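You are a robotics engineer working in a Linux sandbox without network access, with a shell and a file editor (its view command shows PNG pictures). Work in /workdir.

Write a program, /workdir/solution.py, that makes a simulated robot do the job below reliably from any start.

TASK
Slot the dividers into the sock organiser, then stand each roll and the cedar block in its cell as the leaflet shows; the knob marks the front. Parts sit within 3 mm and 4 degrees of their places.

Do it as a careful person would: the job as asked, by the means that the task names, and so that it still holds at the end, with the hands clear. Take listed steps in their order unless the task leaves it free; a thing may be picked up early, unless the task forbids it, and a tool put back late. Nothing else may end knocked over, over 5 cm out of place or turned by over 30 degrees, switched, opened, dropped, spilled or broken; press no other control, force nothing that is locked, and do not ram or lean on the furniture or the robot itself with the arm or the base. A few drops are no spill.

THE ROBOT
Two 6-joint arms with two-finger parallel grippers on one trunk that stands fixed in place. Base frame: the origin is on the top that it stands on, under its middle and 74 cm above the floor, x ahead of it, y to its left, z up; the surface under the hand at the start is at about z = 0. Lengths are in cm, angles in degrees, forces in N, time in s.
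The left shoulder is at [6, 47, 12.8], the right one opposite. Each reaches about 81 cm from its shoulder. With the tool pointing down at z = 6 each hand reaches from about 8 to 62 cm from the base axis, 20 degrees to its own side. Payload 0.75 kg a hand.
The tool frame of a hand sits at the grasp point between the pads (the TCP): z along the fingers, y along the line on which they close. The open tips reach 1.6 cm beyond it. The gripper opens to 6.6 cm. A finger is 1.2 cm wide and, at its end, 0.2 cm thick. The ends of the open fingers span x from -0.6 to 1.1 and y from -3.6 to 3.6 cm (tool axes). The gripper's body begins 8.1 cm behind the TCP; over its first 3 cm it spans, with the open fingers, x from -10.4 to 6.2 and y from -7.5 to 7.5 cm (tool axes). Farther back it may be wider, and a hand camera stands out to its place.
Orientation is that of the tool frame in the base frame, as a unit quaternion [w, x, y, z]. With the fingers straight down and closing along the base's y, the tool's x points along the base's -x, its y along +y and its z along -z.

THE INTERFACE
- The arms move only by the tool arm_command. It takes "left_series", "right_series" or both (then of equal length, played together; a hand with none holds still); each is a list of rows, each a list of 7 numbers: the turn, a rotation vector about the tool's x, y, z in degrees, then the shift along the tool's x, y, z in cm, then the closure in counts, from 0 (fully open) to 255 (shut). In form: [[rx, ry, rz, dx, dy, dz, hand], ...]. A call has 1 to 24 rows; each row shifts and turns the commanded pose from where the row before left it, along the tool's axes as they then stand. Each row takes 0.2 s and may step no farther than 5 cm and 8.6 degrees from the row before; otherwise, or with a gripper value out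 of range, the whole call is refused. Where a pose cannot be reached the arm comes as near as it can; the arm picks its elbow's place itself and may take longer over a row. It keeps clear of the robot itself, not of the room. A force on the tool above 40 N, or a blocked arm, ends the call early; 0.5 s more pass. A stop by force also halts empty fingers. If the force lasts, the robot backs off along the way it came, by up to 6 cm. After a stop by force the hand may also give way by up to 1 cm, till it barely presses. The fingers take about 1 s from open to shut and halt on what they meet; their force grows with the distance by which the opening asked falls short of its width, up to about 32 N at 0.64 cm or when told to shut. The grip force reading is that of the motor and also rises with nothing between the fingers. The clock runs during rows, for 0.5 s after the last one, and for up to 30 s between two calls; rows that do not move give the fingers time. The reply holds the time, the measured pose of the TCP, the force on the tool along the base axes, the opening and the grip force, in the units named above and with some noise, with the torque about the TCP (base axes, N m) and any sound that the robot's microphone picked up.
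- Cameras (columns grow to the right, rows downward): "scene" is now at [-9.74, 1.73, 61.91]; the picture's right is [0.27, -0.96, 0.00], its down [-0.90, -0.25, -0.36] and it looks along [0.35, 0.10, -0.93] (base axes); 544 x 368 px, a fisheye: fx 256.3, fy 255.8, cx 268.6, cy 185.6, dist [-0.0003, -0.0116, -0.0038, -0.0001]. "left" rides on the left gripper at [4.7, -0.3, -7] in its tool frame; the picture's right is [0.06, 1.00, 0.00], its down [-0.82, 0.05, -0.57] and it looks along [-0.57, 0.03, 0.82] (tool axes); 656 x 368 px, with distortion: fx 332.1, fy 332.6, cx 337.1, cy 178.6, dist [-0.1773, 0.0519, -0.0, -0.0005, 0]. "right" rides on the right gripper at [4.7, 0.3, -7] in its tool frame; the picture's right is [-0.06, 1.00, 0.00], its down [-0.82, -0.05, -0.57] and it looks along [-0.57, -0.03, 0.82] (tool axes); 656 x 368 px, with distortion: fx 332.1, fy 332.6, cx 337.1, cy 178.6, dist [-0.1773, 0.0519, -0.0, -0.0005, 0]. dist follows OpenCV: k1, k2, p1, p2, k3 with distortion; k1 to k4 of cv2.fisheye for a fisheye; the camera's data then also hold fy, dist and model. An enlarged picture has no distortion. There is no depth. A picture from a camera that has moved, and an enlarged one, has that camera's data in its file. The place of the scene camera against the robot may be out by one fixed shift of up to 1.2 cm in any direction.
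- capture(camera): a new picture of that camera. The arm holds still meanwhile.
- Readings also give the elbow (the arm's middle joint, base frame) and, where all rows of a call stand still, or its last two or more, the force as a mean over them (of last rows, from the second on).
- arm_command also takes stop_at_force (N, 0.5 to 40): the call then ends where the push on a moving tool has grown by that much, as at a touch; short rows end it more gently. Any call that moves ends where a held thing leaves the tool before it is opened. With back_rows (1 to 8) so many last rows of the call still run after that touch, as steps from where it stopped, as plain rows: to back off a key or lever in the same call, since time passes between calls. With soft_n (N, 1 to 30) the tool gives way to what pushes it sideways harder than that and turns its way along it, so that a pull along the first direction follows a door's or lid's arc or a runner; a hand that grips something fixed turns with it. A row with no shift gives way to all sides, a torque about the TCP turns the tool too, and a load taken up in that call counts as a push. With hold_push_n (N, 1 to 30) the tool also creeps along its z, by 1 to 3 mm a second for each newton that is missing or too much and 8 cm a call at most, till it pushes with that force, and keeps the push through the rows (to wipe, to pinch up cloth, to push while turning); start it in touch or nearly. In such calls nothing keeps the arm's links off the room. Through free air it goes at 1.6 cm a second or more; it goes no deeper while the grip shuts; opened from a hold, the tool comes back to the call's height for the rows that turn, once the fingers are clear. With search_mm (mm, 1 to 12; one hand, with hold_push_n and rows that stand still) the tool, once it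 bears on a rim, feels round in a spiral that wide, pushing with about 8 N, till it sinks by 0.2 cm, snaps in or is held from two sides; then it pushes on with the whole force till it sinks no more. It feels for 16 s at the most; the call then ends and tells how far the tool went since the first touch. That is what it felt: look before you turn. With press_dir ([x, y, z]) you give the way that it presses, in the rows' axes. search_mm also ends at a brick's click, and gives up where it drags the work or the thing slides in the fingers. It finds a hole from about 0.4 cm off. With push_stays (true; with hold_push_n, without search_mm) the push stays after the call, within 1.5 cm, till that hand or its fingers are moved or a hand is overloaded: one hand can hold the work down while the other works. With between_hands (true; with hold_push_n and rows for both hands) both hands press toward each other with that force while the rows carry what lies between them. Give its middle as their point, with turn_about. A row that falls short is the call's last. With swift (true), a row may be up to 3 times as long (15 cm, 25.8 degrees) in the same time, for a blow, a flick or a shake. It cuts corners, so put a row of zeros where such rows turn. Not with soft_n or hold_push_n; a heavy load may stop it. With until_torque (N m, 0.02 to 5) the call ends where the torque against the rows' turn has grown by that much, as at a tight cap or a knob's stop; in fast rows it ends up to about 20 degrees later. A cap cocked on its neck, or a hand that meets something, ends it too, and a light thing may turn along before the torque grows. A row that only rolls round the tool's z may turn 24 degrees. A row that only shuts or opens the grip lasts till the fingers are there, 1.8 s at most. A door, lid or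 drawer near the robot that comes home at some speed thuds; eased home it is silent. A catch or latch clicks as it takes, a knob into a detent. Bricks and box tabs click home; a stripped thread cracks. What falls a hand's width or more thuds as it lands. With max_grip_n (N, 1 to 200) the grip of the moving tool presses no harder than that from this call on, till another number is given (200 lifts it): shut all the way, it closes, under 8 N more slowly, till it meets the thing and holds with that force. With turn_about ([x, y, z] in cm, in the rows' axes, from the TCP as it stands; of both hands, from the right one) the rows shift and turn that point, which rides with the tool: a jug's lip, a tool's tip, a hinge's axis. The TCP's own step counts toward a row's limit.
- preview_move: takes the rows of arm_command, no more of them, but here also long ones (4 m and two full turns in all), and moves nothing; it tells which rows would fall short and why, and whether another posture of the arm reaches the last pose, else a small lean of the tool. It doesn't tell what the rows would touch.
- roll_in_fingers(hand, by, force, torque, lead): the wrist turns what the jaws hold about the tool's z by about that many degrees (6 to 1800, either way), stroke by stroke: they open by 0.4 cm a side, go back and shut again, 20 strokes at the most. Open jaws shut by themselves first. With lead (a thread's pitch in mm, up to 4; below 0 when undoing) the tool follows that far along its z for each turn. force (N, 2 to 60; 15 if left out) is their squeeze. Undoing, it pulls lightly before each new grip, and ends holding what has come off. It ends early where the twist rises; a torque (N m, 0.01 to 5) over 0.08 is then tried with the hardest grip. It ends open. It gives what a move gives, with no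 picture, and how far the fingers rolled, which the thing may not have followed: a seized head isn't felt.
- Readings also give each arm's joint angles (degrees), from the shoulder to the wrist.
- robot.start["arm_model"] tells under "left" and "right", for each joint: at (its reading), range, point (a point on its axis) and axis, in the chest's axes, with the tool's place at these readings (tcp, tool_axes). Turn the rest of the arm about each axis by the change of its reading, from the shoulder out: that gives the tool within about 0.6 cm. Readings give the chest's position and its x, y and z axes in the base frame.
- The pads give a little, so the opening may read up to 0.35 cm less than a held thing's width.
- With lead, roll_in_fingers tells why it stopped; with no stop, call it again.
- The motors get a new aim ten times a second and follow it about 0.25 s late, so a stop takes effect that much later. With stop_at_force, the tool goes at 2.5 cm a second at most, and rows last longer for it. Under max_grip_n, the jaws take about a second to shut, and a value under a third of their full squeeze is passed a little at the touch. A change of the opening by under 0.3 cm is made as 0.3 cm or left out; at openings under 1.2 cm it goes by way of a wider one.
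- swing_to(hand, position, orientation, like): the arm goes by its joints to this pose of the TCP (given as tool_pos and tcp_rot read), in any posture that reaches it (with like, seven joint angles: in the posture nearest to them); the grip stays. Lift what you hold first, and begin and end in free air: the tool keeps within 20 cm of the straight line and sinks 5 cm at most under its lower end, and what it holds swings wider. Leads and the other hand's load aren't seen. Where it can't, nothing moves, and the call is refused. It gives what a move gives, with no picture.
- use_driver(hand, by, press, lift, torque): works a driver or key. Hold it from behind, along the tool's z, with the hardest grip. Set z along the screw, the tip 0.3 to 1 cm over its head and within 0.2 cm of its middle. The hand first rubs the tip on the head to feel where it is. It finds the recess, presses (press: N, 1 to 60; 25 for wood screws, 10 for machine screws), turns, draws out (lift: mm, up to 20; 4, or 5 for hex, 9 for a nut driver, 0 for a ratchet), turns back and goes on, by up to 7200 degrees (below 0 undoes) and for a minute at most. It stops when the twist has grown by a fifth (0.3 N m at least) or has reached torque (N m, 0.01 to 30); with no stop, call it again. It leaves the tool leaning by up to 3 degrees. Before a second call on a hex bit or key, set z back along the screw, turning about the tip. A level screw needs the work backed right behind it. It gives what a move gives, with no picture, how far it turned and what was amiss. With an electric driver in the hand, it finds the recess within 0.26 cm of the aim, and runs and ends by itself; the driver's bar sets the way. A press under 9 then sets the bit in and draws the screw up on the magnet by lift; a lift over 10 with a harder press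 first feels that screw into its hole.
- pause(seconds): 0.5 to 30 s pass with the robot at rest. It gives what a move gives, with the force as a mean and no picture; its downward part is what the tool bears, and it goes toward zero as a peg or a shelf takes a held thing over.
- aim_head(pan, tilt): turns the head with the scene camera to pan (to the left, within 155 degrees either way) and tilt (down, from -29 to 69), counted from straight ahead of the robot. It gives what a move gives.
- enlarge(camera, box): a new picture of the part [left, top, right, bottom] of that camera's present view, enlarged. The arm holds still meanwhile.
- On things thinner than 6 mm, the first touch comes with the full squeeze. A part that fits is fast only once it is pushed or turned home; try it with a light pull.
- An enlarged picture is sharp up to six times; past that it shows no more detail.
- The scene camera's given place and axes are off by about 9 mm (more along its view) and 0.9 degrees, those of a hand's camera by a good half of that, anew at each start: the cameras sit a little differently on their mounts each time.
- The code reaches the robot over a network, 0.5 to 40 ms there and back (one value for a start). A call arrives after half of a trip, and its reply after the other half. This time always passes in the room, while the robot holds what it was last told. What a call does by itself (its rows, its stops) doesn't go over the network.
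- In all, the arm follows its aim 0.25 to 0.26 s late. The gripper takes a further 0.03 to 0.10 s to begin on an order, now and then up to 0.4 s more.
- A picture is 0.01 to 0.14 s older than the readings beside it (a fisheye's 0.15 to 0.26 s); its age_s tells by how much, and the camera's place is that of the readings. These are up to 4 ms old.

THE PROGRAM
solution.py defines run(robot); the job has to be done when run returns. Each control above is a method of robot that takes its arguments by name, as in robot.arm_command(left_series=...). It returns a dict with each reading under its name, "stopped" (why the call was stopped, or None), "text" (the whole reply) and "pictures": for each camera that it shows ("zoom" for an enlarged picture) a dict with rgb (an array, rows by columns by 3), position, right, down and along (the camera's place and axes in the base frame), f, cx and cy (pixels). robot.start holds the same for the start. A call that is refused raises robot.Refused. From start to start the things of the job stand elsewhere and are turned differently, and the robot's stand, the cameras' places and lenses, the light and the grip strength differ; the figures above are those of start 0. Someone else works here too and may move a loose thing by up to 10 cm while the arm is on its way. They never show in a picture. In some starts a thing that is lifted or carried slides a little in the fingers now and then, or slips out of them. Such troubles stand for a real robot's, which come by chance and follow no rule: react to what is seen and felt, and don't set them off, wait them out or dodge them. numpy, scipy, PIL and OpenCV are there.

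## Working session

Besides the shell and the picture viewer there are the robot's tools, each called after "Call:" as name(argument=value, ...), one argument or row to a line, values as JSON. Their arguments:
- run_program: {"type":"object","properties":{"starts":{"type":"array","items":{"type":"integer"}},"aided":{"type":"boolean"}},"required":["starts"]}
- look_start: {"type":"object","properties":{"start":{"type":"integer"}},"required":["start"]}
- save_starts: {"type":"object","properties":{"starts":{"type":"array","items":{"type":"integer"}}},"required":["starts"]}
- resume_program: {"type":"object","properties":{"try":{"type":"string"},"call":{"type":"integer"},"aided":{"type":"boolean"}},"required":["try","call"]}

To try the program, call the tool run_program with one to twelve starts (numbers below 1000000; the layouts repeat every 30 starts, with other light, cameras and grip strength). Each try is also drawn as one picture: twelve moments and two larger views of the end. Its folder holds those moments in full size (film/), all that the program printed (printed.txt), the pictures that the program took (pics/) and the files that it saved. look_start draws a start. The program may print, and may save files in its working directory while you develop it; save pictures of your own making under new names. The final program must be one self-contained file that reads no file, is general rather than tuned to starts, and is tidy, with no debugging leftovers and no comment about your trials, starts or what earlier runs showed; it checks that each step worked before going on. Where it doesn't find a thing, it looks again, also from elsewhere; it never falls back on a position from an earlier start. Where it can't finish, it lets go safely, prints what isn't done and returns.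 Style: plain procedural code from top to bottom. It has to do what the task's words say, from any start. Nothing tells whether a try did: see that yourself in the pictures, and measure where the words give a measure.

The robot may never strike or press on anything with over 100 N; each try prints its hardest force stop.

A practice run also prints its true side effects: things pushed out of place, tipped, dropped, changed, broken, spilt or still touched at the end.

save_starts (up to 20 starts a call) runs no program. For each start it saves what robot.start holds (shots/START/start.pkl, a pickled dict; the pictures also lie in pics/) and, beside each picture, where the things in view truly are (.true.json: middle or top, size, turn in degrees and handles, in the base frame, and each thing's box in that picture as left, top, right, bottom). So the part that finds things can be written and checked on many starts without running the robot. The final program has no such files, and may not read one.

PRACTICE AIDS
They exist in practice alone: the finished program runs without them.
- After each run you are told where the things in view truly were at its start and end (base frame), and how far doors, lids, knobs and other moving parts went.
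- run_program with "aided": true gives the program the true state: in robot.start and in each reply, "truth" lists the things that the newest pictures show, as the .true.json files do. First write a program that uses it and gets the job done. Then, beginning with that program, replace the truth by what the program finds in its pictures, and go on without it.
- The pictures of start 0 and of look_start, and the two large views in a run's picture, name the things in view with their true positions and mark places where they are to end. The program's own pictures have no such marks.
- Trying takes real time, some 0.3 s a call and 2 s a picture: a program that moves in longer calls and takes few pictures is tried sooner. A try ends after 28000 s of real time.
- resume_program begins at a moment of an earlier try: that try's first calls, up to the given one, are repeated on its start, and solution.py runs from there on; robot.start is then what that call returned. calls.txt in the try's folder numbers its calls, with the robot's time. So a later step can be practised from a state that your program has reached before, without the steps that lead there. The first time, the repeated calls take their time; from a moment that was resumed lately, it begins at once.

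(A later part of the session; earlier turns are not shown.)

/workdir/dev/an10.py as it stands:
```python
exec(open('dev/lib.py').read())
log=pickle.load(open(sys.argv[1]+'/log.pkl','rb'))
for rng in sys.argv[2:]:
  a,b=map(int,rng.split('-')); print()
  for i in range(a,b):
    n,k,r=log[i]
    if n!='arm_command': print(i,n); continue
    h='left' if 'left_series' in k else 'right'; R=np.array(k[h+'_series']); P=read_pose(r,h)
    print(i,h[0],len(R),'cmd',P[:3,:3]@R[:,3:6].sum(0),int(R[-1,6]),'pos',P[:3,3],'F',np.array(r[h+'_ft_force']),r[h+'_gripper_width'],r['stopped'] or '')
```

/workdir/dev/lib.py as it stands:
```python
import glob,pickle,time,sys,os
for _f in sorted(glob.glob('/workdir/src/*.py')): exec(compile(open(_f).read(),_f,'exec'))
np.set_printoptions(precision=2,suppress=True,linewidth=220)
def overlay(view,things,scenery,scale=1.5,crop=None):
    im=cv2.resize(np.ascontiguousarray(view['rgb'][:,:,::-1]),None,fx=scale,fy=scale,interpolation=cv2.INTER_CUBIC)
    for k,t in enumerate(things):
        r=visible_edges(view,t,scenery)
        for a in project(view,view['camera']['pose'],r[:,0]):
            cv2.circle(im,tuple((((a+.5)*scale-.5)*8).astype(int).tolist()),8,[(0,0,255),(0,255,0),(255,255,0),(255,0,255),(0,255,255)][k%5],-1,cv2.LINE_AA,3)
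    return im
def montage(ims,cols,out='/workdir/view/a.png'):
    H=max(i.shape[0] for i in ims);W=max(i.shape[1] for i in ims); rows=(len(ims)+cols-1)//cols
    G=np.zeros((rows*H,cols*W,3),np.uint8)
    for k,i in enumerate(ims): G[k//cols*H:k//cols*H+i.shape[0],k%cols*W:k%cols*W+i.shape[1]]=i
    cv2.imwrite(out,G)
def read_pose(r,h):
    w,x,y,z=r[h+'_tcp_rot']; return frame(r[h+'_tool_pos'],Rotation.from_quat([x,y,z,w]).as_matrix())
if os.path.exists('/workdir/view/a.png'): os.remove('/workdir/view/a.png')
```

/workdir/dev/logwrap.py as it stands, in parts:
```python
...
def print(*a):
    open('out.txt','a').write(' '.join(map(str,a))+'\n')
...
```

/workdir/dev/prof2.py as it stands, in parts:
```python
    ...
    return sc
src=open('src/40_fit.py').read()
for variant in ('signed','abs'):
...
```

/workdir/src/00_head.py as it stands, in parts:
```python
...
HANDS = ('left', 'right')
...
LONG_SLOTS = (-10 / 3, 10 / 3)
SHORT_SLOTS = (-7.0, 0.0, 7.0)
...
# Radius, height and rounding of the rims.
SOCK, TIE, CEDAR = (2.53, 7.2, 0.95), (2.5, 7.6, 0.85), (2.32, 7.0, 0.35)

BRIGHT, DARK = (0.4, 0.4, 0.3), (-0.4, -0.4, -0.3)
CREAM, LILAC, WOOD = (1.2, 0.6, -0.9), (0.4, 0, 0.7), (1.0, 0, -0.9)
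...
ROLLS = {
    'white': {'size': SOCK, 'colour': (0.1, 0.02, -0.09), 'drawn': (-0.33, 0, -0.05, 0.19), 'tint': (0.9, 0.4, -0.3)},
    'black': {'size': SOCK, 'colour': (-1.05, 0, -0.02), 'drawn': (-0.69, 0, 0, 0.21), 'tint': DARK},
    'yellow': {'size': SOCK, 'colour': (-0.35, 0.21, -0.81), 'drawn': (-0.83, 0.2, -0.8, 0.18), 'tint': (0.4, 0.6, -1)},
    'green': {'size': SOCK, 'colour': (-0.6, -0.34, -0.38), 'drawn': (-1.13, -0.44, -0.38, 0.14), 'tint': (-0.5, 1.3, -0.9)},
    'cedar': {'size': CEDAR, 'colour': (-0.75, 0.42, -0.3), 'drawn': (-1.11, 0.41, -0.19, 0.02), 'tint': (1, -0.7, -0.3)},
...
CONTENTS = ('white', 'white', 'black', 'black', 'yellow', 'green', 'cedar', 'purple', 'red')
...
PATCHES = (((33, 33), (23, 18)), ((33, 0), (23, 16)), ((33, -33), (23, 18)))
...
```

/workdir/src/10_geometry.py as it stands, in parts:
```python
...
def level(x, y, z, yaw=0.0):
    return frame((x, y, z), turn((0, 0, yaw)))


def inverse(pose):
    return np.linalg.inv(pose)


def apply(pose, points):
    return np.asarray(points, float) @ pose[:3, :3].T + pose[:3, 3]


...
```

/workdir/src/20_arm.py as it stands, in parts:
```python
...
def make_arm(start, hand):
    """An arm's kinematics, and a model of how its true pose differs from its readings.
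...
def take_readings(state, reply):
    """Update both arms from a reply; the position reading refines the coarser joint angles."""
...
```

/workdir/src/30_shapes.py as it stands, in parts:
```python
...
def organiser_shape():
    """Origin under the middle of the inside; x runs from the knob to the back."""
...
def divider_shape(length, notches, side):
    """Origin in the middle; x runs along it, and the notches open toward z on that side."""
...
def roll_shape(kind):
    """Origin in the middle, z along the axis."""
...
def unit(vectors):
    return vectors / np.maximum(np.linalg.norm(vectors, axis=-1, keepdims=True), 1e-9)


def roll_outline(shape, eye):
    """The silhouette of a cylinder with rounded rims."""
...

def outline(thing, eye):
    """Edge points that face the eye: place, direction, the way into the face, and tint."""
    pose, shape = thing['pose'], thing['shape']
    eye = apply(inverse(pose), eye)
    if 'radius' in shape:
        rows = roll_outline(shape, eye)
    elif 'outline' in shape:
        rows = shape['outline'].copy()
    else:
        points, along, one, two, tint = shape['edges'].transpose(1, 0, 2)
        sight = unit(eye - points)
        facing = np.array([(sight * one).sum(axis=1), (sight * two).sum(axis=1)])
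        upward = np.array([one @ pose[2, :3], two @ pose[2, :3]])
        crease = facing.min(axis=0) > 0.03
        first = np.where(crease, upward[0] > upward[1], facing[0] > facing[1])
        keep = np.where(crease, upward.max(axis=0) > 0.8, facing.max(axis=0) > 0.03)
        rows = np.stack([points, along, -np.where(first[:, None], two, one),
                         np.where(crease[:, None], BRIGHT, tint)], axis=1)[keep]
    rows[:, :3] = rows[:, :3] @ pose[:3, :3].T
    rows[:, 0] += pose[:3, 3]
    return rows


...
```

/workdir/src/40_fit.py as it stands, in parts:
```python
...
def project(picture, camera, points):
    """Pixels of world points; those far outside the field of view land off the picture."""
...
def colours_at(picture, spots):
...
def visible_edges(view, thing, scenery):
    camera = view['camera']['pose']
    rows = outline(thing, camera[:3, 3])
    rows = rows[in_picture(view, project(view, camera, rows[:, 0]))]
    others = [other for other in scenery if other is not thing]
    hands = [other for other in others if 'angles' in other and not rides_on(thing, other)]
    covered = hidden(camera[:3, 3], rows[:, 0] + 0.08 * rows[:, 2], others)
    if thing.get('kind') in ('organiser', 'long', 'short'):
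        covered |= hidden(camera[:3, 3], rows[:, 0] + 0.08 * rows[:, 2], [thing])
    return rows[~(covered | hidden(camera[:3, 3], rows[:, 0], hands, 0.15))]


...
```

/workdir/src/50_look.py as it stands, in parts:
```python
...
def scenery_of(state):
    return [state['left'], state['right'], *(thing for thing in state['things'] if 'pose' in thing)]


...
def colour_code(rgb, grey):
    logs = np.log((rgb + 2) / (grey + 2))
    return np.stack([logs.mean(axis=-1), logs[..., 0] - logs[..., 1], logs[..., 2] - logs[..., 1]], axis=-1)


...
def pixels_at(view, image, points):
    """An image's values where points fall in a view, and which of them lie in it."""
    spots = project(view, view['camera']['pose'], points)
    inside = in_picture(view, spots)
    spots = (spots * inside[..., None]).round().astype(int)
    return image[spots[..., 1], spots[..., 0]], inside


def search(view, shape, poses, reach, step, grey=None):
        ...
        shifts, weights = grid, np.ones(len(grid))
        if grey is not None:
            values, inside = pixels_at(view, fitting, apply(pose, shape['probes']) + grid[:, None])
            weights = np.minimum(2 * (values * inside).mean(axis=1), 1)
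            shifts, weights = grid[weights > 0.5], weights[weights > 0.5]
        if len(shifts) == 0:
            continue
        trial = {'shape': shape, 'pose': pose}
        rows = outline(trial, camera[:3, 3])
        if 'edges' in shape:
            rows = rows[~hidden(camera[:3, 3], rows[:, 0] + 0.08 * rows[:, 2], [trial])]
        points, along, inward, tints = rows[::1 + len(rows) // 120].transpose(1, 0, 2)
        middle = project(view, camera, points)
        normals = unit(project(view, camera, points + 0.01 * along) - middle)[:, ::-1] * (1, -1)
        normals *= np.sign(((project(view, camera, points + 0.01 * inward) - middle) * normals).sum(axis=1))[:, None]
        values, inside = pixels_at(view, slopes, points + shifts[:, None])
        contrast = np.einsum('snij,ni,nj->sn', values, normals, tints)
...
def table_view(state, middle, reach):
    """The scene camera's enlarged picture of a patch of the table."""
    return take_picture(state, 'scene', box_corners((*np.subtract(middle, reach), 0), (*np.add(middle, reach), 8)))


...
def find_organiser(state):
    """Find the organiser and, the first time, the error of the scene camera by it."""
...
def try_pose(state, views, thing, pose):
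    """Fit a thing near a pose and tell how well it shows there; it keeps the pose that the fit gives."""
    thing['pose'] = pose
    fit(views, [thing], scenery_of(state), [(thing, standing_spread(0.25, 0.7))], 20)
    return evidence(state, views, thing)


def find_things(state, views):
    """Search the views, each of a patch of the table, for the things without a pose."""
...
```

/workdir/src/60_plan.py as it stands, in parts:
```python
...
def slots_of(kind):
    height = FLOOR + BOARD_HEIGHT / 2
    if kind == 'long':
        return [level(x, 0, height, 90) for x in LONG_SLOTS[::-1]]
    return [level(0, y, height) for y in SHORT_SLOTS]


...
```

View /workdir/view/a.png

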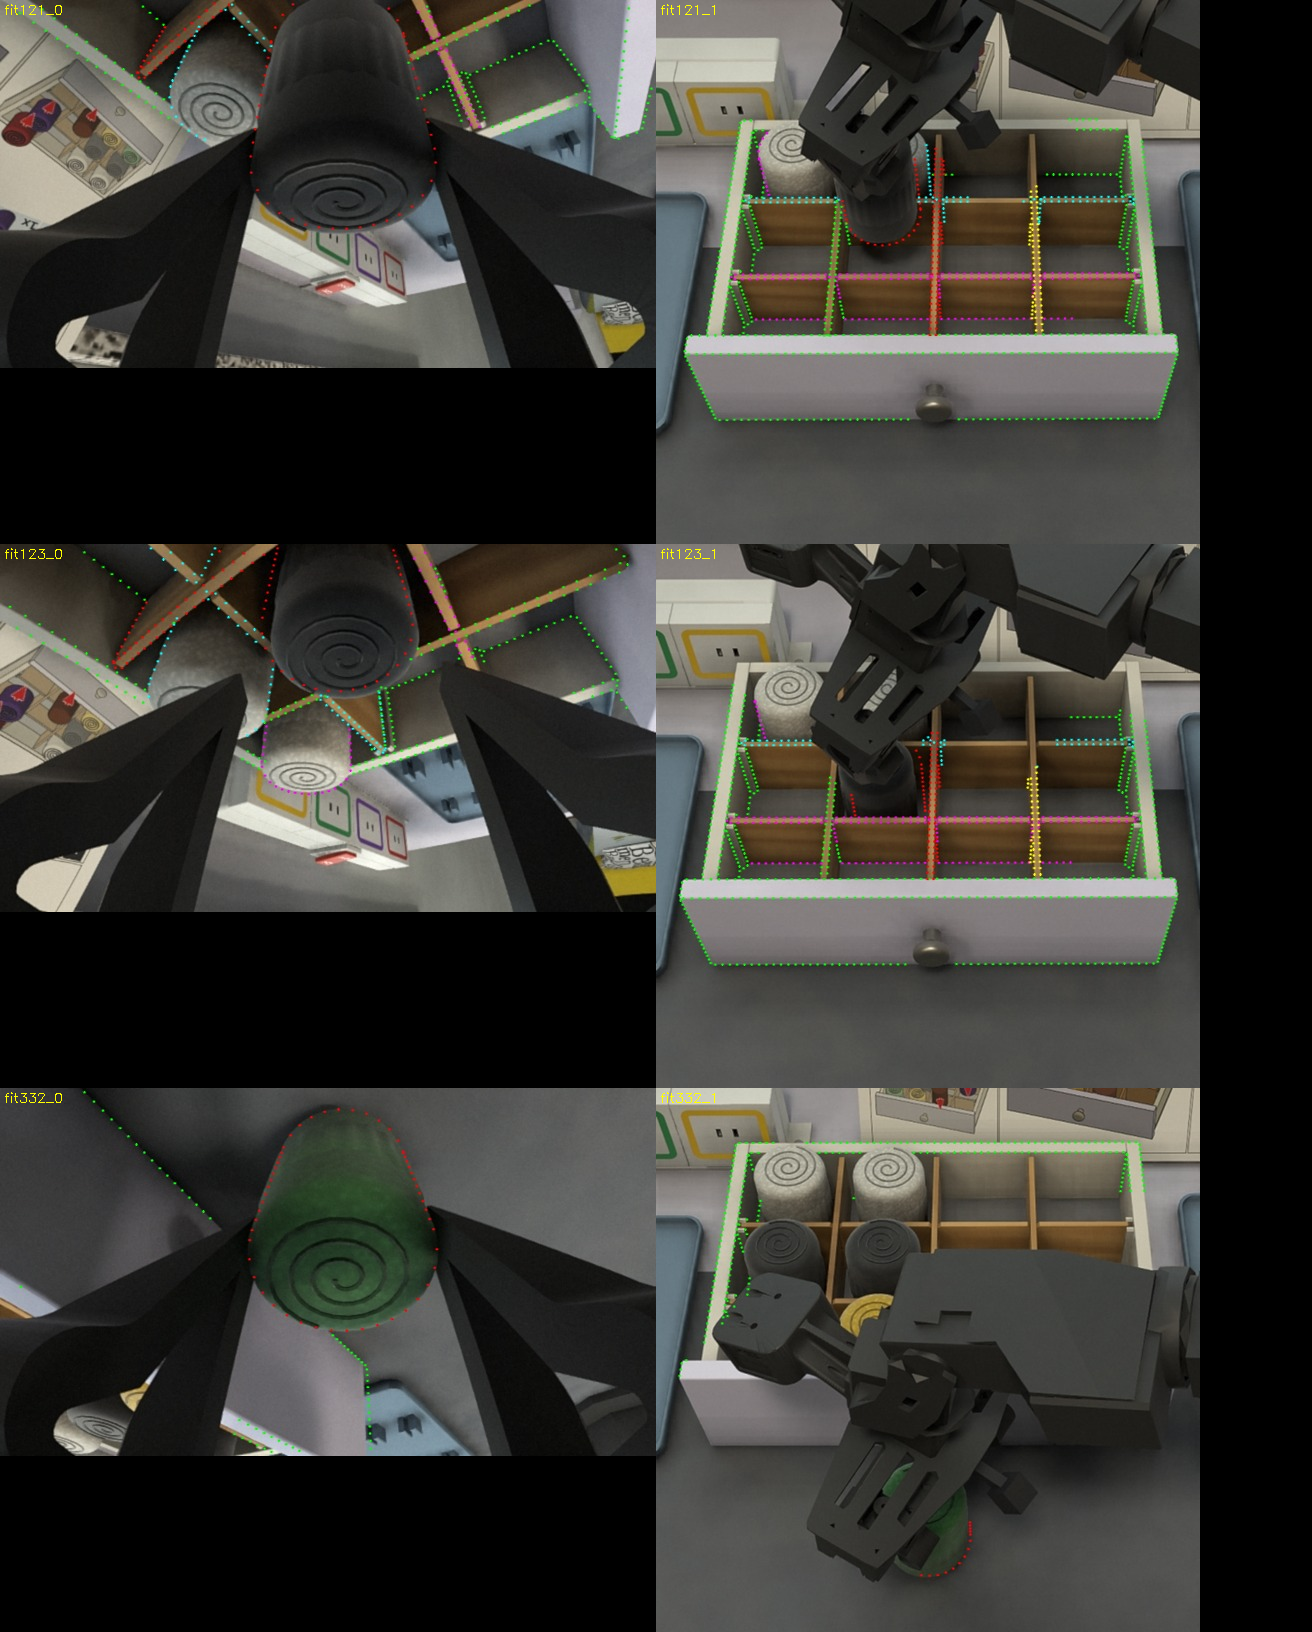

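```bash
cd /workdir && ls runs/019_start2/pics | head -12; ls runs/019_start2/pics | wc -l; cat runs/019_start2/pics/$(ls runs/019_start2/pics | grep json | sed -n 40p) | head -c 900; echo; head -30 runs/019_start2/calls.txt | cut -c1-150; grep -E '^(=====)' runs/019_start2/out.txt; du -sh runs; df -h /workdir | tail -1
```

```text
000_left.json
000_left.png
000_right.json
000_right.png
000_scene.json
000_scene.png
005_scene.json
005_scene.png
006_zoom.json
006_zoom.png
007_zoom.json
007_zoom.png
384
{"position": [32.24, -0.96, 13.49], "right": [-0.1141, 0.9915, -0.0624], "down": [0.7388, 0.1267, 0.6619], "along": [0.6642, 0.0295, -0.7469], "f": 332.1, "cx": 337.1, "cy": 178.6, "fy": 332.6, "dist": [-0.1773, 0.0519, -0.0, -0.0005, 0], "model": "radial", "age_s": 0.019}
1 1.2 s aim_head
2 3.5 s arm_command
3 5.7 s arm_command
4 5.7 s capture
5 6.3 s enlarge
6 6.4 s enlarge
7 6.5 s enlarge
8 6.5 s enlarge
9 19.4 s enlarge
10 22.4 s arm_command
11 23.4 s pause
12 23.4 s capture
13 27.9 s arm_command
14 28.9 s pause
15 29.0 s capture
16 34.0 s arm_command
17 39.3 s arm_command
18 40.3 s pause
19 40.4 s capture
20 41.6 s pause
21 41.6 s capture
22 47.0 s arm_command
23 49.1 s arm_command
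24 54.5 s arm_command
25 55.2 s arm_command
26 55.2 s capture
27 55.2 s enlarge
28 56.3 s arm_command
29 57.3 s arm_command
30 58.2 s arm_command
===== 23 long l c10.2 al-10.0 ti10 yaw-90>-90 [44. 25.]>[42. -8.]
===== 61 long l c6.0 al-3.5 ti15 yaw-90>-90 [40. 25.]>[36. -8.]
===== 111 short l c13.2 al0.0 ti10 yaw-90>-0 [32. 25.]>[39. -1.]
===== 159 short r c2.2 al0.0 ti5 yaw-0>-0 [39. -1.]>[ 39. -15.]
===== 205 short l c13.2 al-0.8 ti10 yaw-90>0 [28. 25.]>[39. -1.]
===== 267 short r c2.3 al0.0 ti5 yaw0>-0 [39. -1.]>[39. -8.]
===== 315 short l c5.3 al-0.8 ti10 yaw-90>0 [36. 25.]>[39. -2.]
===== 453 white r c5.4 al0.0 ti25 yaw0>45 [ 37. -47.]>[46.  2.]
===== 487 white r c2.7 al0.0 ti10 yaw0>15 [ 45. -31.]>[46. -5.]
===== 522 black r c2.7 al0.0 ti15 yaw-0>45 [ 45. -47.]>[39.  2.]
===== 553 black r c1.1 al0.0 ti0 yaw30>45 [ 28. -39.]>[39. -5.]
===== 583 yellow r c1.5 al0.0 ti-5 yaw-15>30 [ 28. -47.]>[32. -5.]
===== 618 green r c2.4 al0.0 ti5 yaw-0>15 [ 45. -39.]>[32.  2.]
===== 649 cedar r c1.4 al0.0 ti0 yaw-0>30 [ 37. -39.]>[ 32. -12.]
===== 678 purple r c0.8 al0.0 ti0 yaw30>45 [ 28. -31.]>[ 39. -19.]
===== 705 red r c1.3 al0.0 ti5 yaw15>-0 [ 37. -30.]>[ 46. -19.]
1.4G	runs
/dev/vda        252G  2.9G   79G   4% /
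```

```bash
cd /workdir && cat >> dev/lib.py <<'EOF'
def load_log(d):
    log=pickle.load(open(d+'/log.pkl','rb'))
    files=[f for f in sorted(glob.glob(d+'/pics/*.png'),key=lambda f:int(os.path.basename(f).split('_')[0])) if not os.path.basename(f).startswith('000')]
    calls=[i for i,(n,k,r) in enumerate(log) if n in('capture','enlarge')]
    assert len(files)==len(calls),(len(files),len(calls))
    return log,dict(zip(calls,files))
def load_view(log,files,i):
    v=dict(list(log[i][2]['pictures'].values())[0]); v['rgb']=cv2.imread(files[i])[:,:,::-1].copy(); return v
EOF
cat > dev/top1.py <<'EOF'
exec(open('dev/lib.py').read())
log,files=load_log('runs/019_start2')
ims=[]
for a in (487,553,583,618,649,678,705):
    caps=[i for i in files if i>a and log[i][0]=='capture']
    v=load_view(log,files,caps[2]); ims.append(cv2.resize(v['rgb'][110:290,220:460,::-1],None,fx=1.5,fy=1.5,interpolation=cv2.INTER_CUBIC))
v=load_view(log,files,max(i for i in files if log[i][0]=='enlarge' and i<len(log)-3)); print(v['rgb'].shape,v['f'])
ims.append(cv2.resize(v['rgb'][100:370,100:460,::-1],None,fx=1,fy=1))
montage(ims,4)
EOF
python3 dev/top1.py
```

```text
(544, 544, 3) 1067.5
```

View /workdir/view/a.png

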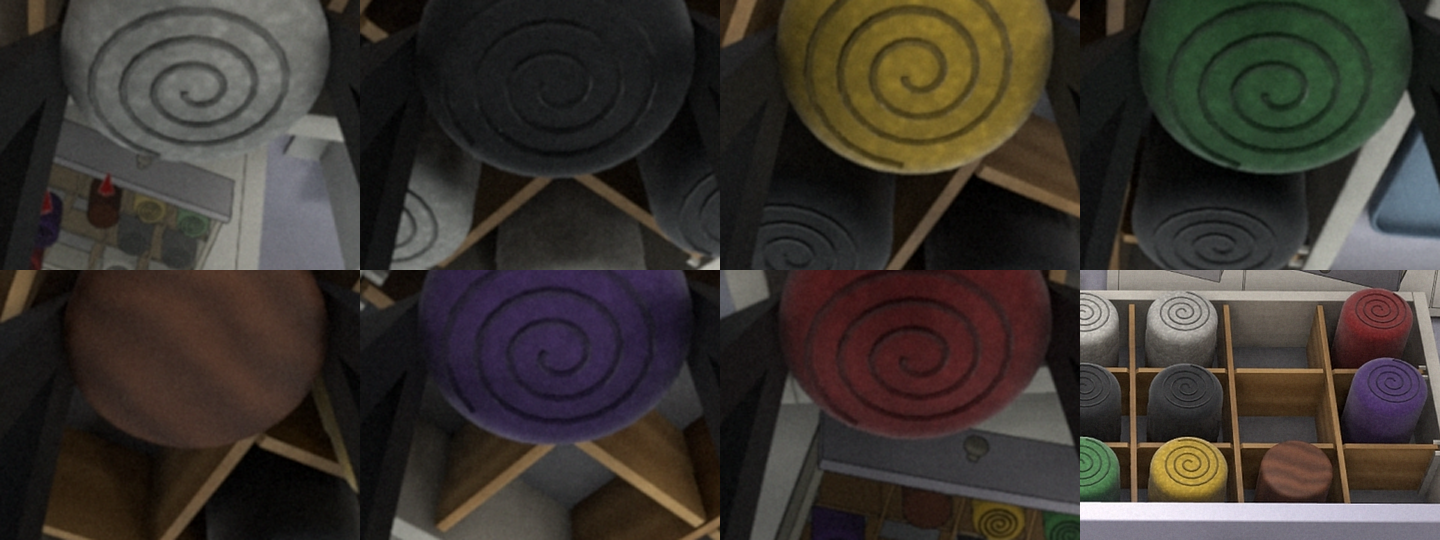

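```bash
cd /workdir && cat >> dev/lib.py <<'EOF'
class Fake:
    def __init__(s,d,at=0):
        s.all,s.files=load_log(d); s.start=s.all[0][2]; s.at=at; s.log=s.all[:1]
    def __getattr__(s,n):
        def f(**k):
            s.at+=1
            while s.all[s.at][0]!=n: s.at+=1
            r=dict(s.all[s.at][2]); s.log=s.all[:s.at+1]
            if s.at in s.files: r['pictures']={list(r['pictures'])[0]:load_view(s.all,s.files,s.at)}
            return r
        return f
def fresh(robot):
    organiser = {'kind': 'organiser', 'shape': organiser_shape()}
    dividers = [{'kind': 'long', 'shape': divider_shape(27.8, SHORT_SLOTS, 1), 'place': place} for place in slots_of('long')]
    dividers += [{'kind': 'short', 'shape': divider_shape(19.8, LONG_SLOTS, -1), 'place': place} for place in slots_of('short')]
    rolls = [{'kind': kind, 'shape': roll_shape(kind)} for kind in CONTENTS]
    return {'robot': robot, 'eye': {'correction': np.eye(4)}, 'organiser': organiser, 'things': [organiser, *dividers, *rolls],
             **{hand: make_arm(robot.start, hand) for hand in HANDS}}
EOF
cat > dev/top2.py <<'EOF'
exec(open('dev/lib.py').read())
import builtins
from scipy.optimize import least_squares
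ims=[]
for d in ('runs/019_start2','runs/019_start3','runs/019_start5'):
    R=Fake(d); st=fresh(R); take_readings(st,R.all[3][2]); find_organiser(st)
    views=[table_view(st,m,r) for m,r in PATCHES]
    print=lambda *a:None
    find_things(st,views); print=builtins.print
    v=views[2]; print(v['f'],v['rgb'].shape)
    for t in st['things']:
        if t['kind'] in ROLLS and t['kind']!='cedar':
            h=t['shape']['height']/2; g=np.mgrid[-2.8:2.8:.025,-2.8:2.8:.025].transpose(1,2,0)
            P=apply(t['pose'],np.dstack([g,np.full(g.shape[:2],h)]))
            I=np.log(colours_at(v,project(v,v['camera']['pose'],P)).mean(2)+5); I=cv2.GaussianBlur(I,(0,0),8)-I
            best=[]
            for pitch in np.arange(.48,.62,.01):
              for sg in (1,-1):
                r=np.hypot(g[...,0],g[...,1]); K=(np.exp(1j*(2*np.pi*r/pitch-sg*np.arctan2(g[...,1],g[...,0])))*(r<1.9))[30:-30,30:-30]
                C=cv2.matchTemplate(I,K.real.astype('f4'),cv2.TM_CCORR)+1j*cv2.matchTemplate(I,K.imag.astype('f4'),cv2.TM_CCORR)
                k=np.unravel_index(np.argmax(abs(C)),C.shape); best.append((abs(C[k]),pitch,sg,(np.array(k)-30)*.025,np.angle(C[k])))
            b=max(best,key=lambda b:b[0]); print(t['kind'],np.round(b[0]),round(b[1],3),b[2],b[3],round(b[4],2))
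            r,a=np.mgrid[0:2.6:.0125,0:2*np.pi:.025]; a=a-b[2]*b[4]
            P=apply(t['pose'],np.dstack([r*np.cos(a)+b[3][0],r*np.sin(a)+b[3][1],r*0+h]))
            if d[-1]=='2': ims.append(colours_at(v,project(v,v['camera']['pose'],P))[...,::-1].clip(0,255))
montage(ims,4)
EOF
python3 dev/top2.py
```

```text
685.3 (544, 544, 3)
white 1199.0 0.56 1 [-0.08  0.1 ] -2.48
white 1126.0 0.57 1 [-0.12  0.08] -2.72
black 659.0 0.53 1 [-0.08  0.08] -1.67
black 575.0 0.55 1 [0.08 0.05] -1.9
yellow 1244.0 0.56 1 [-0.05  0.08] -2.44
green 889.0 0.56 1 [-0.05  0.05] -2.46
purple 760.0 0.56 1 [-0.05  0.03] -2.42
red 759.0 0.56 1 [-0.08  0.05] -2.44
652.4 (544, 544, 3)
white 993.0 0.57 1 [-0.12  0.1 ] -2.76
white 939.0 0.57 1 [-0.12  0.03] -2.74
black 434.0 0.54 1 [-0.05  0.03] -1.86
black 410.0 0.54 1 [ 0.28 -0.18] 1.51
yellow 1016.0 0.56 1 [-0.05  0.05] -2.49
green 695.0 0.55 1 [-0.05  0.03] -2.27
purple 627.0 0.56 1 [-0.08  0.03] -2.5
red 591.0 0.56 1 [-0.08  0.03] -2.48
669.1 (544, 544, 3)
white 923.0 0.57 1 [-0.1   0.08] -2.72
white 836.0 0.57 1 [-0.12  0.03] -2.72
black 404.0 0.54 1 [ 0.18 -0.12] 1.52
black 382.0 0.54 1 [ 0.33 -0.2 ] 1.57
yellow 995.0 0.56 1 [-0.03  0.05] -2.45
green 682.0 0.55 1 [-0.08  0.03] -2.29
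purple 611.0 0.56 1 [-0.03  0.03] -2.49
red 571.0 0.56 1 [-0.08  0.03] -2.49
```

View /workdir/view/a.png

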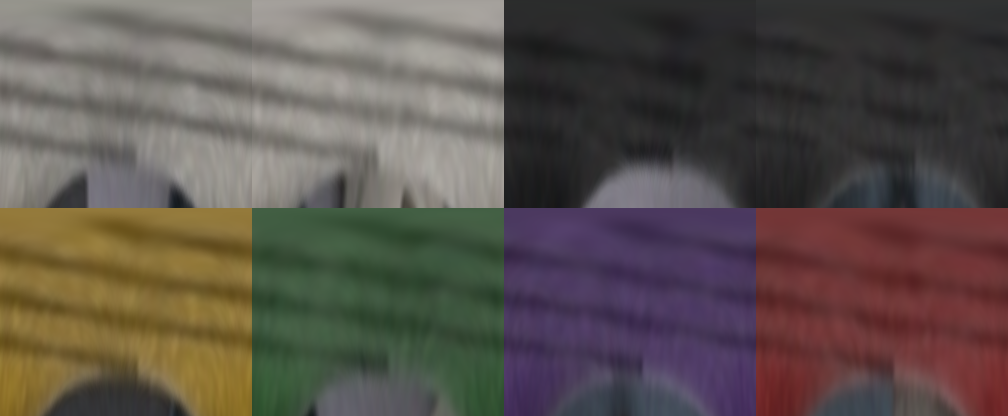

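```bash
cd /workdir && cat > dev/t1.py <<'EOF'
exec(open('dev/lib.py').read())
import builtins
d='runs/019_start5'
R=Fake(d); st=fresh(R); take_readings(st,R.all[3][2]); find_organiser(st)
print([(i,R.all[i][0]) for i in range(828,841)])
R.at=832; take_readings(st,R.all[830][2])
views=[table_view(st,m,r) for m,r in PATCHES]
t=[t for t in st['things'] if t['kind']=='green'][0]
print(try_pose(st,views,t,level(18.5,4,3.6)),t['support'],t['match'],t['seen'],t['pose'][:3,3])
v=views[1]; P=apply(t['pose'],t['shape']['probes']); c,i=pixels_at(v,cv2.blur(v['rgb'].astype('f4'),(5,5)),P); print(c,colour_code(c,st['eye']['grey']),st['eye']['grey'])
montage([overlay(v,[t],scenery_of(st),1.2) for v in views[1:]],2)
EOF
python3 dev/t1.py
```

```text
[(828, 'arm_command'), (829, 'arm_command'), (830, 'capture'), (831, 'enlarge'), (832, 'enlarge'), (833, 'enlarge'), (834, 'enlarge'), (835, 'capture'), (836, 'enlarge'), (837, 'enlarge'), (838, 'enlarge'), (839, 'enlarge'), (840, 'arm_command')]Traceback (most recent call last):
  File "/workdir/dev/t1.py", line 6, in <module>
    R.at=832; take_readings(st,R.all[830][2])
              ~~~~~~~~~~~~~^^^^^^^^^^^^^^^^^^
  File "/workdir/src/20_arm.py", line 77, in take_readings
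    angles = np.array(reply[hand + '_joint angles'], float)[JOINTS]
                      ~~~~~^^^^^^^^^^^^^^^^^^^^^^^^
KeyError: 'left_joint angles'
```

View /workdir/view/a.png

```text
The path /workdir/view/a.png does not exist. Please provide a valid path.
```

```bash
cd /workdir && sed -i 's/R.at=832; take_readings(st,R.all\[830\]\[2\])/R.at=831; take_readings(st,R.all[829][2])/' dev/t1.py && python3 dev/t1.py
```

```text
[(828, 'arm_command'), (829, 'arm_command'), (830, 'capture'), (831, 'enlarge'), (832, 'enlarge'), (833, 'enlarge'), (834, 'enlarge'), (835, 'capture'), (836, 'enlarge'), (837, 'enlarge'), (838, 'enlarge'), (839, 'enlarge'), (840, 'arm_command')]
0.65906155 0.54921794 0.589212550986674 54 [18.15  3.75  3.6 ]
[[ 62.28  99.    58.08]
 [ 62.4   98.8   58.52]
 [ 62.92  97.88  59.36]
 [ 66.28 101.04  61.2 ]
 [ 63.4  100.24  58.32]
 [ 57.56  90.92  53.48]
 [ 68.76 106.56  64.4 ]
 [ 64.68  98.76  60.64]] [[-0.6  -0.45 -0.5 ]
 [-0.6  -0.44 -0.49]
 [-0.6  -0.43 -0.47]
 [-0.56 -0.41 -0.47]
 [-0.59 -0.44 -0.51]
 [-0.68 -0.44 -0.5 ]
 [-0.51 -0.42 -0.47]
 [-0.58 -0.41 -0.46]] [132.  132.5 130. ]
```

View /workdir/view/a.png

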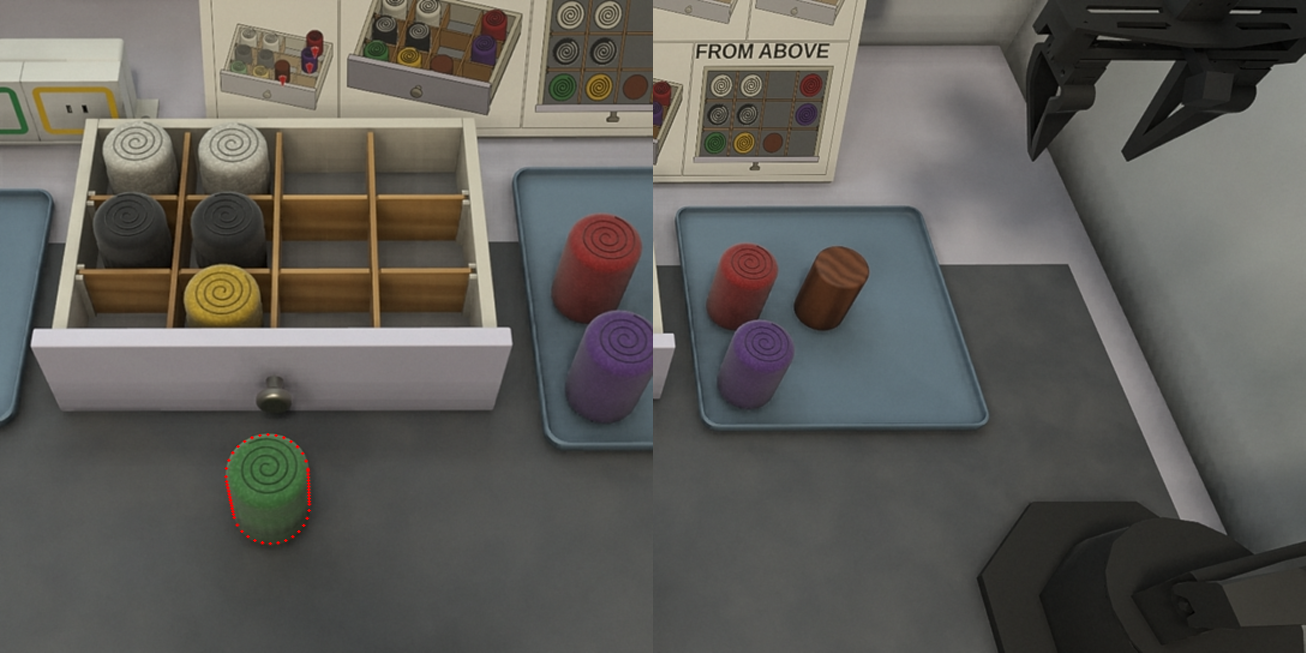

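```bash
cd /workdir && cat >> dev/t1.py <<'EOF'
for z in (3.6,4,4.7):
  for x in (18.1,18.5,17.7):
    print(z,x,try_pose(st,views,t,level(x,3.7,z)),t['support'],t['match'],t['seen'],t['pose'][:3,3])
print(R.all[838][2]['pictures']['zoom']['f'],R.all[833][2]['pictures']['zoom']['f'])
EOF
python3 dev/t1.py | tail -10
```

```text
3.6 18.1 0.7096694 0.59139115 0.5674727249196265 54 [18.11  3.72  3.6 ]
3.6 18.5 0.6762299 0.5635249 0.5790224427112441 54 [18.15  3.72  3.6 ]
3.6 17.7 0.68434787 0.57028985 0.5786678789569428 54 [18.06  3.72  3.6 ]
4 18.1 0.70983976 0.5915331 0.5674727249196265 54 [17.94  3.7   4.  ]
4 18.5 0.3379363 0.2816136 0.5744185807484081 54 [18.52  3.79  4.  ]
4 17.7 0.70837295 0.59031075 0.5706824377196033 54 [17.92  3.7   4.  ]
4.7 18.1 0.6029944 0.5024953 0.5953723162670064 54 [17.67  3.65  4.7 ]
4.7 18.5 0.3522579 0.29354826 0.5383129610090771 54 [18.59  3.78  4.7 ]
4.7 17.7 0.62624574 0.52187145 0.5762360149727729 54 [17.64  3.66  4.7 ]
843.5 843.5
```

```bash
cd /workdir && python3 dev/an10.py runs/019_start5 846-853 | cut -c1-200; python3 - <<'EOF'
import pickle
log=pickle.load(open('/workdir/runs/019_start5/log.pkl','rb'))
print(log[850][2]['text'][:900]); print(log[850][1])
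for i in range(844,860):
    for t in log[i][2].get('truth',[]):
        if 'cedar' in t['name']: print(i,t)
EOF
tail -5 runs/019_start5/printed.txt
```

```text
846 r 2 cmd [-0.06  0.02 -0.9 ] 0 pos [ 36.03 -29.05   8.53] F [0.6 0.5 3.8] 6.55 
847 r 2 cmd [-0.06 -0.01 -0.89] 0 pos [ 35.92 -29.02   7.69] F [ 1.2 -0.7  3.9] 6.55 
848 r 2 cmd [ 0.   -0.02 -0.77] 0 pos [ 35.88 -29.05   6.84] F [1.2 1.  4.8] 6.55 
849 r 1 cmd [0. 0. 0.] 255 pos [ 35.89 -29.04   6.74] F [3.8 1.9 7.8] 4.52 
850 r 7 cmd [ 0.69 -0.    5.2 ] 255 pos [ 36.25 -29.14  11.06] F [4.  1.4 2. ] 0.0 stopped in row 7 (right hand): the held thing left the tool; the commanded pose is now the measured one
851 r 23 cmd [-4.66 27.81  3.55] 255 pos [31.67 -1.21 13.87] F [ 8.4 14.8  3.3] 0.0 
852 r 1 cmd [ 0. -0. -0.] 0 pos [31.67 -1.29 13.58] F [ 8.2 15.4  1. ] 6.59 
time_s: 988.8
left_tool_pos: [32.4, 39.17, 24.94]
left_tcp_rot: [0.0, 0.011, 1.0, 0.013]
left_ft_force: [1.2, -0.8, 1.6]
left_moment: [0.12, 0.19, 0.03]
left_gripper_width: 5.87
left_gripper_force: 0.1
left_joint angles: [17.5, -15.5, 0.0, 102.4, -1.4, 93.5, 16.2]
left_elbow: [3.8, 47.71, 43.29]
right_tool_pos: [36.25, -29.14, 11.06]
right_tcp_rot: [0.011, -0.286, 0.958, -0.031]
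right_ft_force: [4.0, 1.4, 2.0]
right_moment: [-0.09, 0.23, -0.04]
right_gripper_width: 0.0
right_gripper_force: 22.8
right_joint angles: [32.7, 2.6, 0.0, 109.9, -4.1, 67.3, 0.9]
right_elbow: [12.21, -43.01, 42.5]
right joints allow a turn about the tool's z of: [170.0, -170.0]
chest position: [-0.0, -0.02, 12.81]
chest axes: [[1.0, 0.0, 0.0], [0.0, 1.0, 0.0], [0.0, 0.0, 1.0]]
head pan, tilt: [0.0, 58.0]
stopped in row 7 (right hand): the held thing left the tool; the commanded pose is now the measured one
{'right_series': [[0.07402568025125979, -0.8383652826214484, 0.23084124609217924, -0.26148391464961307, -0.20752810772528818, -0.6894454090937145, 255], [0.07836563623198038, -0.8379120030369329, 0.23272315620507786, -0.27237745636385924, -0.20734071798457165, -0.6852715324360972, 255], [0.050416217740288205, -0.15688571260460715, 0.09937081614777127, -0.03632665800221879, -0.07134855647615268, -0.892066208859033, 255], [0.04769957503801216, -0.15683170305903218, 0.1006968775401822, -0.03889343124525624, -0.07206821010353082, -0.8919001276372907, 255], [0.05456830387240815, 0.003465657104626723, 0.11581783009116836, 0.005426489223276931, -0.08112602794073354, -1.003005789671695, 255], [0.050632636260050976, 0.0035439104832046178, 0.11750290228625213, 0.005322190980576735, -0.08209211415397988, -1.0029277403614731, 255], [6.008296744309746e-16, 4.958892352096065e-16, 7.537231702531227e-16, 8.881784197001252e-15, 0.0, -1.7763568394002505e-15, 255]]}
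844 {'name': 'cedar block', 'centre': [35.5, -29.0, 3.9], 'size': [4.7, 4.7, 7.0], 'yaw': -90.0, 'tilt': 0, 'foot_top_z': [0.4, 7.4]}
845 {'name': 'cedar block', 'centre': [35.5, -29.0, 3.9], 'size': [4.7, 4.7, 7.0], 'yaw': -90.0, 'tilt': 0, 'foot_top_z': [0.4, 7.4]}
846 {'name': 'cedar block', 'centre': [35.5, -29.0, 3.9], 'size': [4.7, 4.7, 7.0], 'yaw': -90.0, 'tilt': 0, 'foot_top_z': [0.4, 7.4]}
847 {'name': 'cedar block', 'centre': [35.5, -29.0, 3.9], 'size': [4.7, 4.7, 7.0], 'yaw': -90.0, 'tilt': 0, 'foot_top_z': [0.4, 7.4]}
848 {'name': 'cedar block', 'centre': [35.5, -29.0, 3.9], 'size': [4.7, 4.7, 7.0], 'yaw': -90.0, 'tilt': 0, 'foot_top_z': [0.4, 7.4]}
849 {'name': 'cedar block', 'centre': [35.5, -28.9, 3.9], 'size': [4.7, 4.7, 7.0], 'yaw': -90.0, 'tilt': 0, 'foot_top_z': [0.4, 7.4]}
850 {'name': 'cedar block', 'centre': [35.7, -29.0, 3.9], 'size': [4.7, 4.7, 7.0], 'yaw': -88.0, 'tilt': 0, 'foot_top_z': [0.4, 7.4]}
851 {'name': 'cedar block', 'centre': [35.7, -29.0, 3.9], 'size': [4.7, 4.7, 7.0], 'yaw': -88.0, 'tilt': 0, 'foot_top_z': [0.4, 7.4]}
852 {'name': 'cedar block', 'centre': [35.7, -29.0, 3.9], 'size': [4.7, 4.7, 7.0], 'yaw': -88.0, 'tilt': 0, 'foot_top_z': [0.4, 7.4]}
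853 {'name': 'cedar block', 'centre': [35.7, -29.0, 3.9], 'size': [4.7, 4.7, 7.0], 'yaw': -88.0, 'tilt': 0, 'foot_top_z': [0.4, 7.4]}
854 {'name': 'cedar block', 'centre': [35.7, -29.0, 3.9], 'size': [4.7, 4.7, 7.0], 'yaw': -88.0, 'tilt': 0, 'foot_top_z': [0.4, 7.4]}
855 {'name': 'cedar block', 'centre': [35.7, -29.0, 3.9], 'size': [4.7, 4.7, 7.0], 'yaw': -88.0, 'tilt': 0, 'foot_top_z': [0.4, 7.4]}
856 {'name': 'cedar block', 'centre': [35.7, -29.0, 3.9], 'size': [4.7, 4.7, 7.0], 'yaw': -88.0, 'tilt': 0, 'foot_top_z': [0.4, 7.4]}
857 {'name': 'cedar block', 'centre': [35.7, -29.0, 3.9], 'size': [4.7, 4.7, 7.0], 'yaw': -88.0, 'tilt': 0, 'foot_top_z': [0.4, 7.4]}
858 {'name': 'cedar block', 'centre': [35.7, -29.0, 3.9], 'size': [4.7, 4.7, 7.0], 'yaw': -88.0, 'tilt': 0, 'foot_top_z': [0.4, 7.4]}
859 {'name': 'cedar block', 'centre': [35.7, -29.0, 3.9], 'size': [4.7, 4.7, 7.0], 'yaw': -88.0, 'tilt': 0, 'foot_top_z': [0.4, 7.4]}
```

```bash
cd /workdir && mkdir -p old && cp -r src old/src_019 && python3 - <<'EOF'
import re
def sub(f,a,b,cnt=1):
    s=open(f).read(); assert a in s,(f,a); open(f,'w').write(s.replace(a,b,cnt))
sub('src/00_head.py',"SOCK, TIE, CEDAR = (2.53, 7.2, 0.95), (2.5, 7.6, 0.85), (2.32, 7.0, 0.35)\n",
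"SOCK, TIE, CEDAR = (2.53, 7.2, 0.95), (2.5, 7.6, 0.85), (2.32, 7.0, 0.35)\nSPIRAL_PITCH, SPIRAL_RADIUS = 0.56, 1.85\n")
sub('src/30_shapes.py','''def outline(thing, eye):
    """Edge points that face the eye: place, direction, the way into the face, and tint."""
    pose, shape = thing['pose'], thing['shape']
    eye = apply(inverse(pose), eye)
    if 'radius' in shape:
        rows = roll_outline(shape, eye)
''','''def spiral_outline(shape, phase, eye, focal):
    """Both flanks of the dark spiral on a roll's top, where a camera can tell its turns apart."""
    radii = np.sqrt(np.linspace(0.25, SPIRAL_RADIUS ** 2, 40))[:, None]
    around = 2 * np.pi * radii / SPIRAL_PITCH - phase
    outward = np.c_[np.cos(around), np.sin(around), 0 * around]
    points = outward * radii + (0, 0, shape['height'] / 2)
    along = unit(outward * SPIRAL_PITCH + 2 * np.pi * radii * np.cross((0, 0, 1), outward))
    gaps = SPIRAL_PITCH * focal * unit(np.cross(along, eye - points)) / np.linalg.norm(eye - points, axis=1, keepdims=True)
    keep = (gaps * -outward).sum(axis=1) > 7
    return np.vstack([np.stack([points - 0.05 * inward, along, inward, 0 * points + DARK], axis=1)[keep]
                      for inward in (outward, -outward)])


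def outline(thing, view):
    """Edge points that face a view's camera: place, direction, the way into the face, and tint."""
    pose, shape = thing['pose'], thing['shape']
    eye = apply(inverse(pose), view['camera']['pose'][:3, 3])
    if 'phase' in thing:
        rows = np.vstack([roll_outline(shape, eye), spiral_outline(shape, thing['phase'], eye, view['f'])])
    elif 'radius' in shape:
        rows = roll_outline(shape, eye)
''')
sub('src/40_fit.py',"rows = outline(thing, camera[:3, 3])","rows = outline(thing, view)")
sub('src/50_look.py',"rows = outline(trial, camera[:3, 3])","rows = outline(trial, view)")
EOF
cat > dev/t2.py <<'EOF'
exec(open('dev/lib.py').read())
sh=roll_shape('white')
for eye in ((4.7,0,10.6),(9,0,4.9),(30,0,55),(0,30,55)):
    print(eye,[len(spiral_outline(sh,0,np.array(eye),f)) for f in (332,700,1070)])
EOF
python3 dev/t2.py
```

```text
(4.7, 0, 10.6) [0, 0, 0]
(9, 0, 4.9) [0, 0, 0]
(30, 0, 55) [0, 0, 0]
(0, 30, 55) [0, 0, 0]
```

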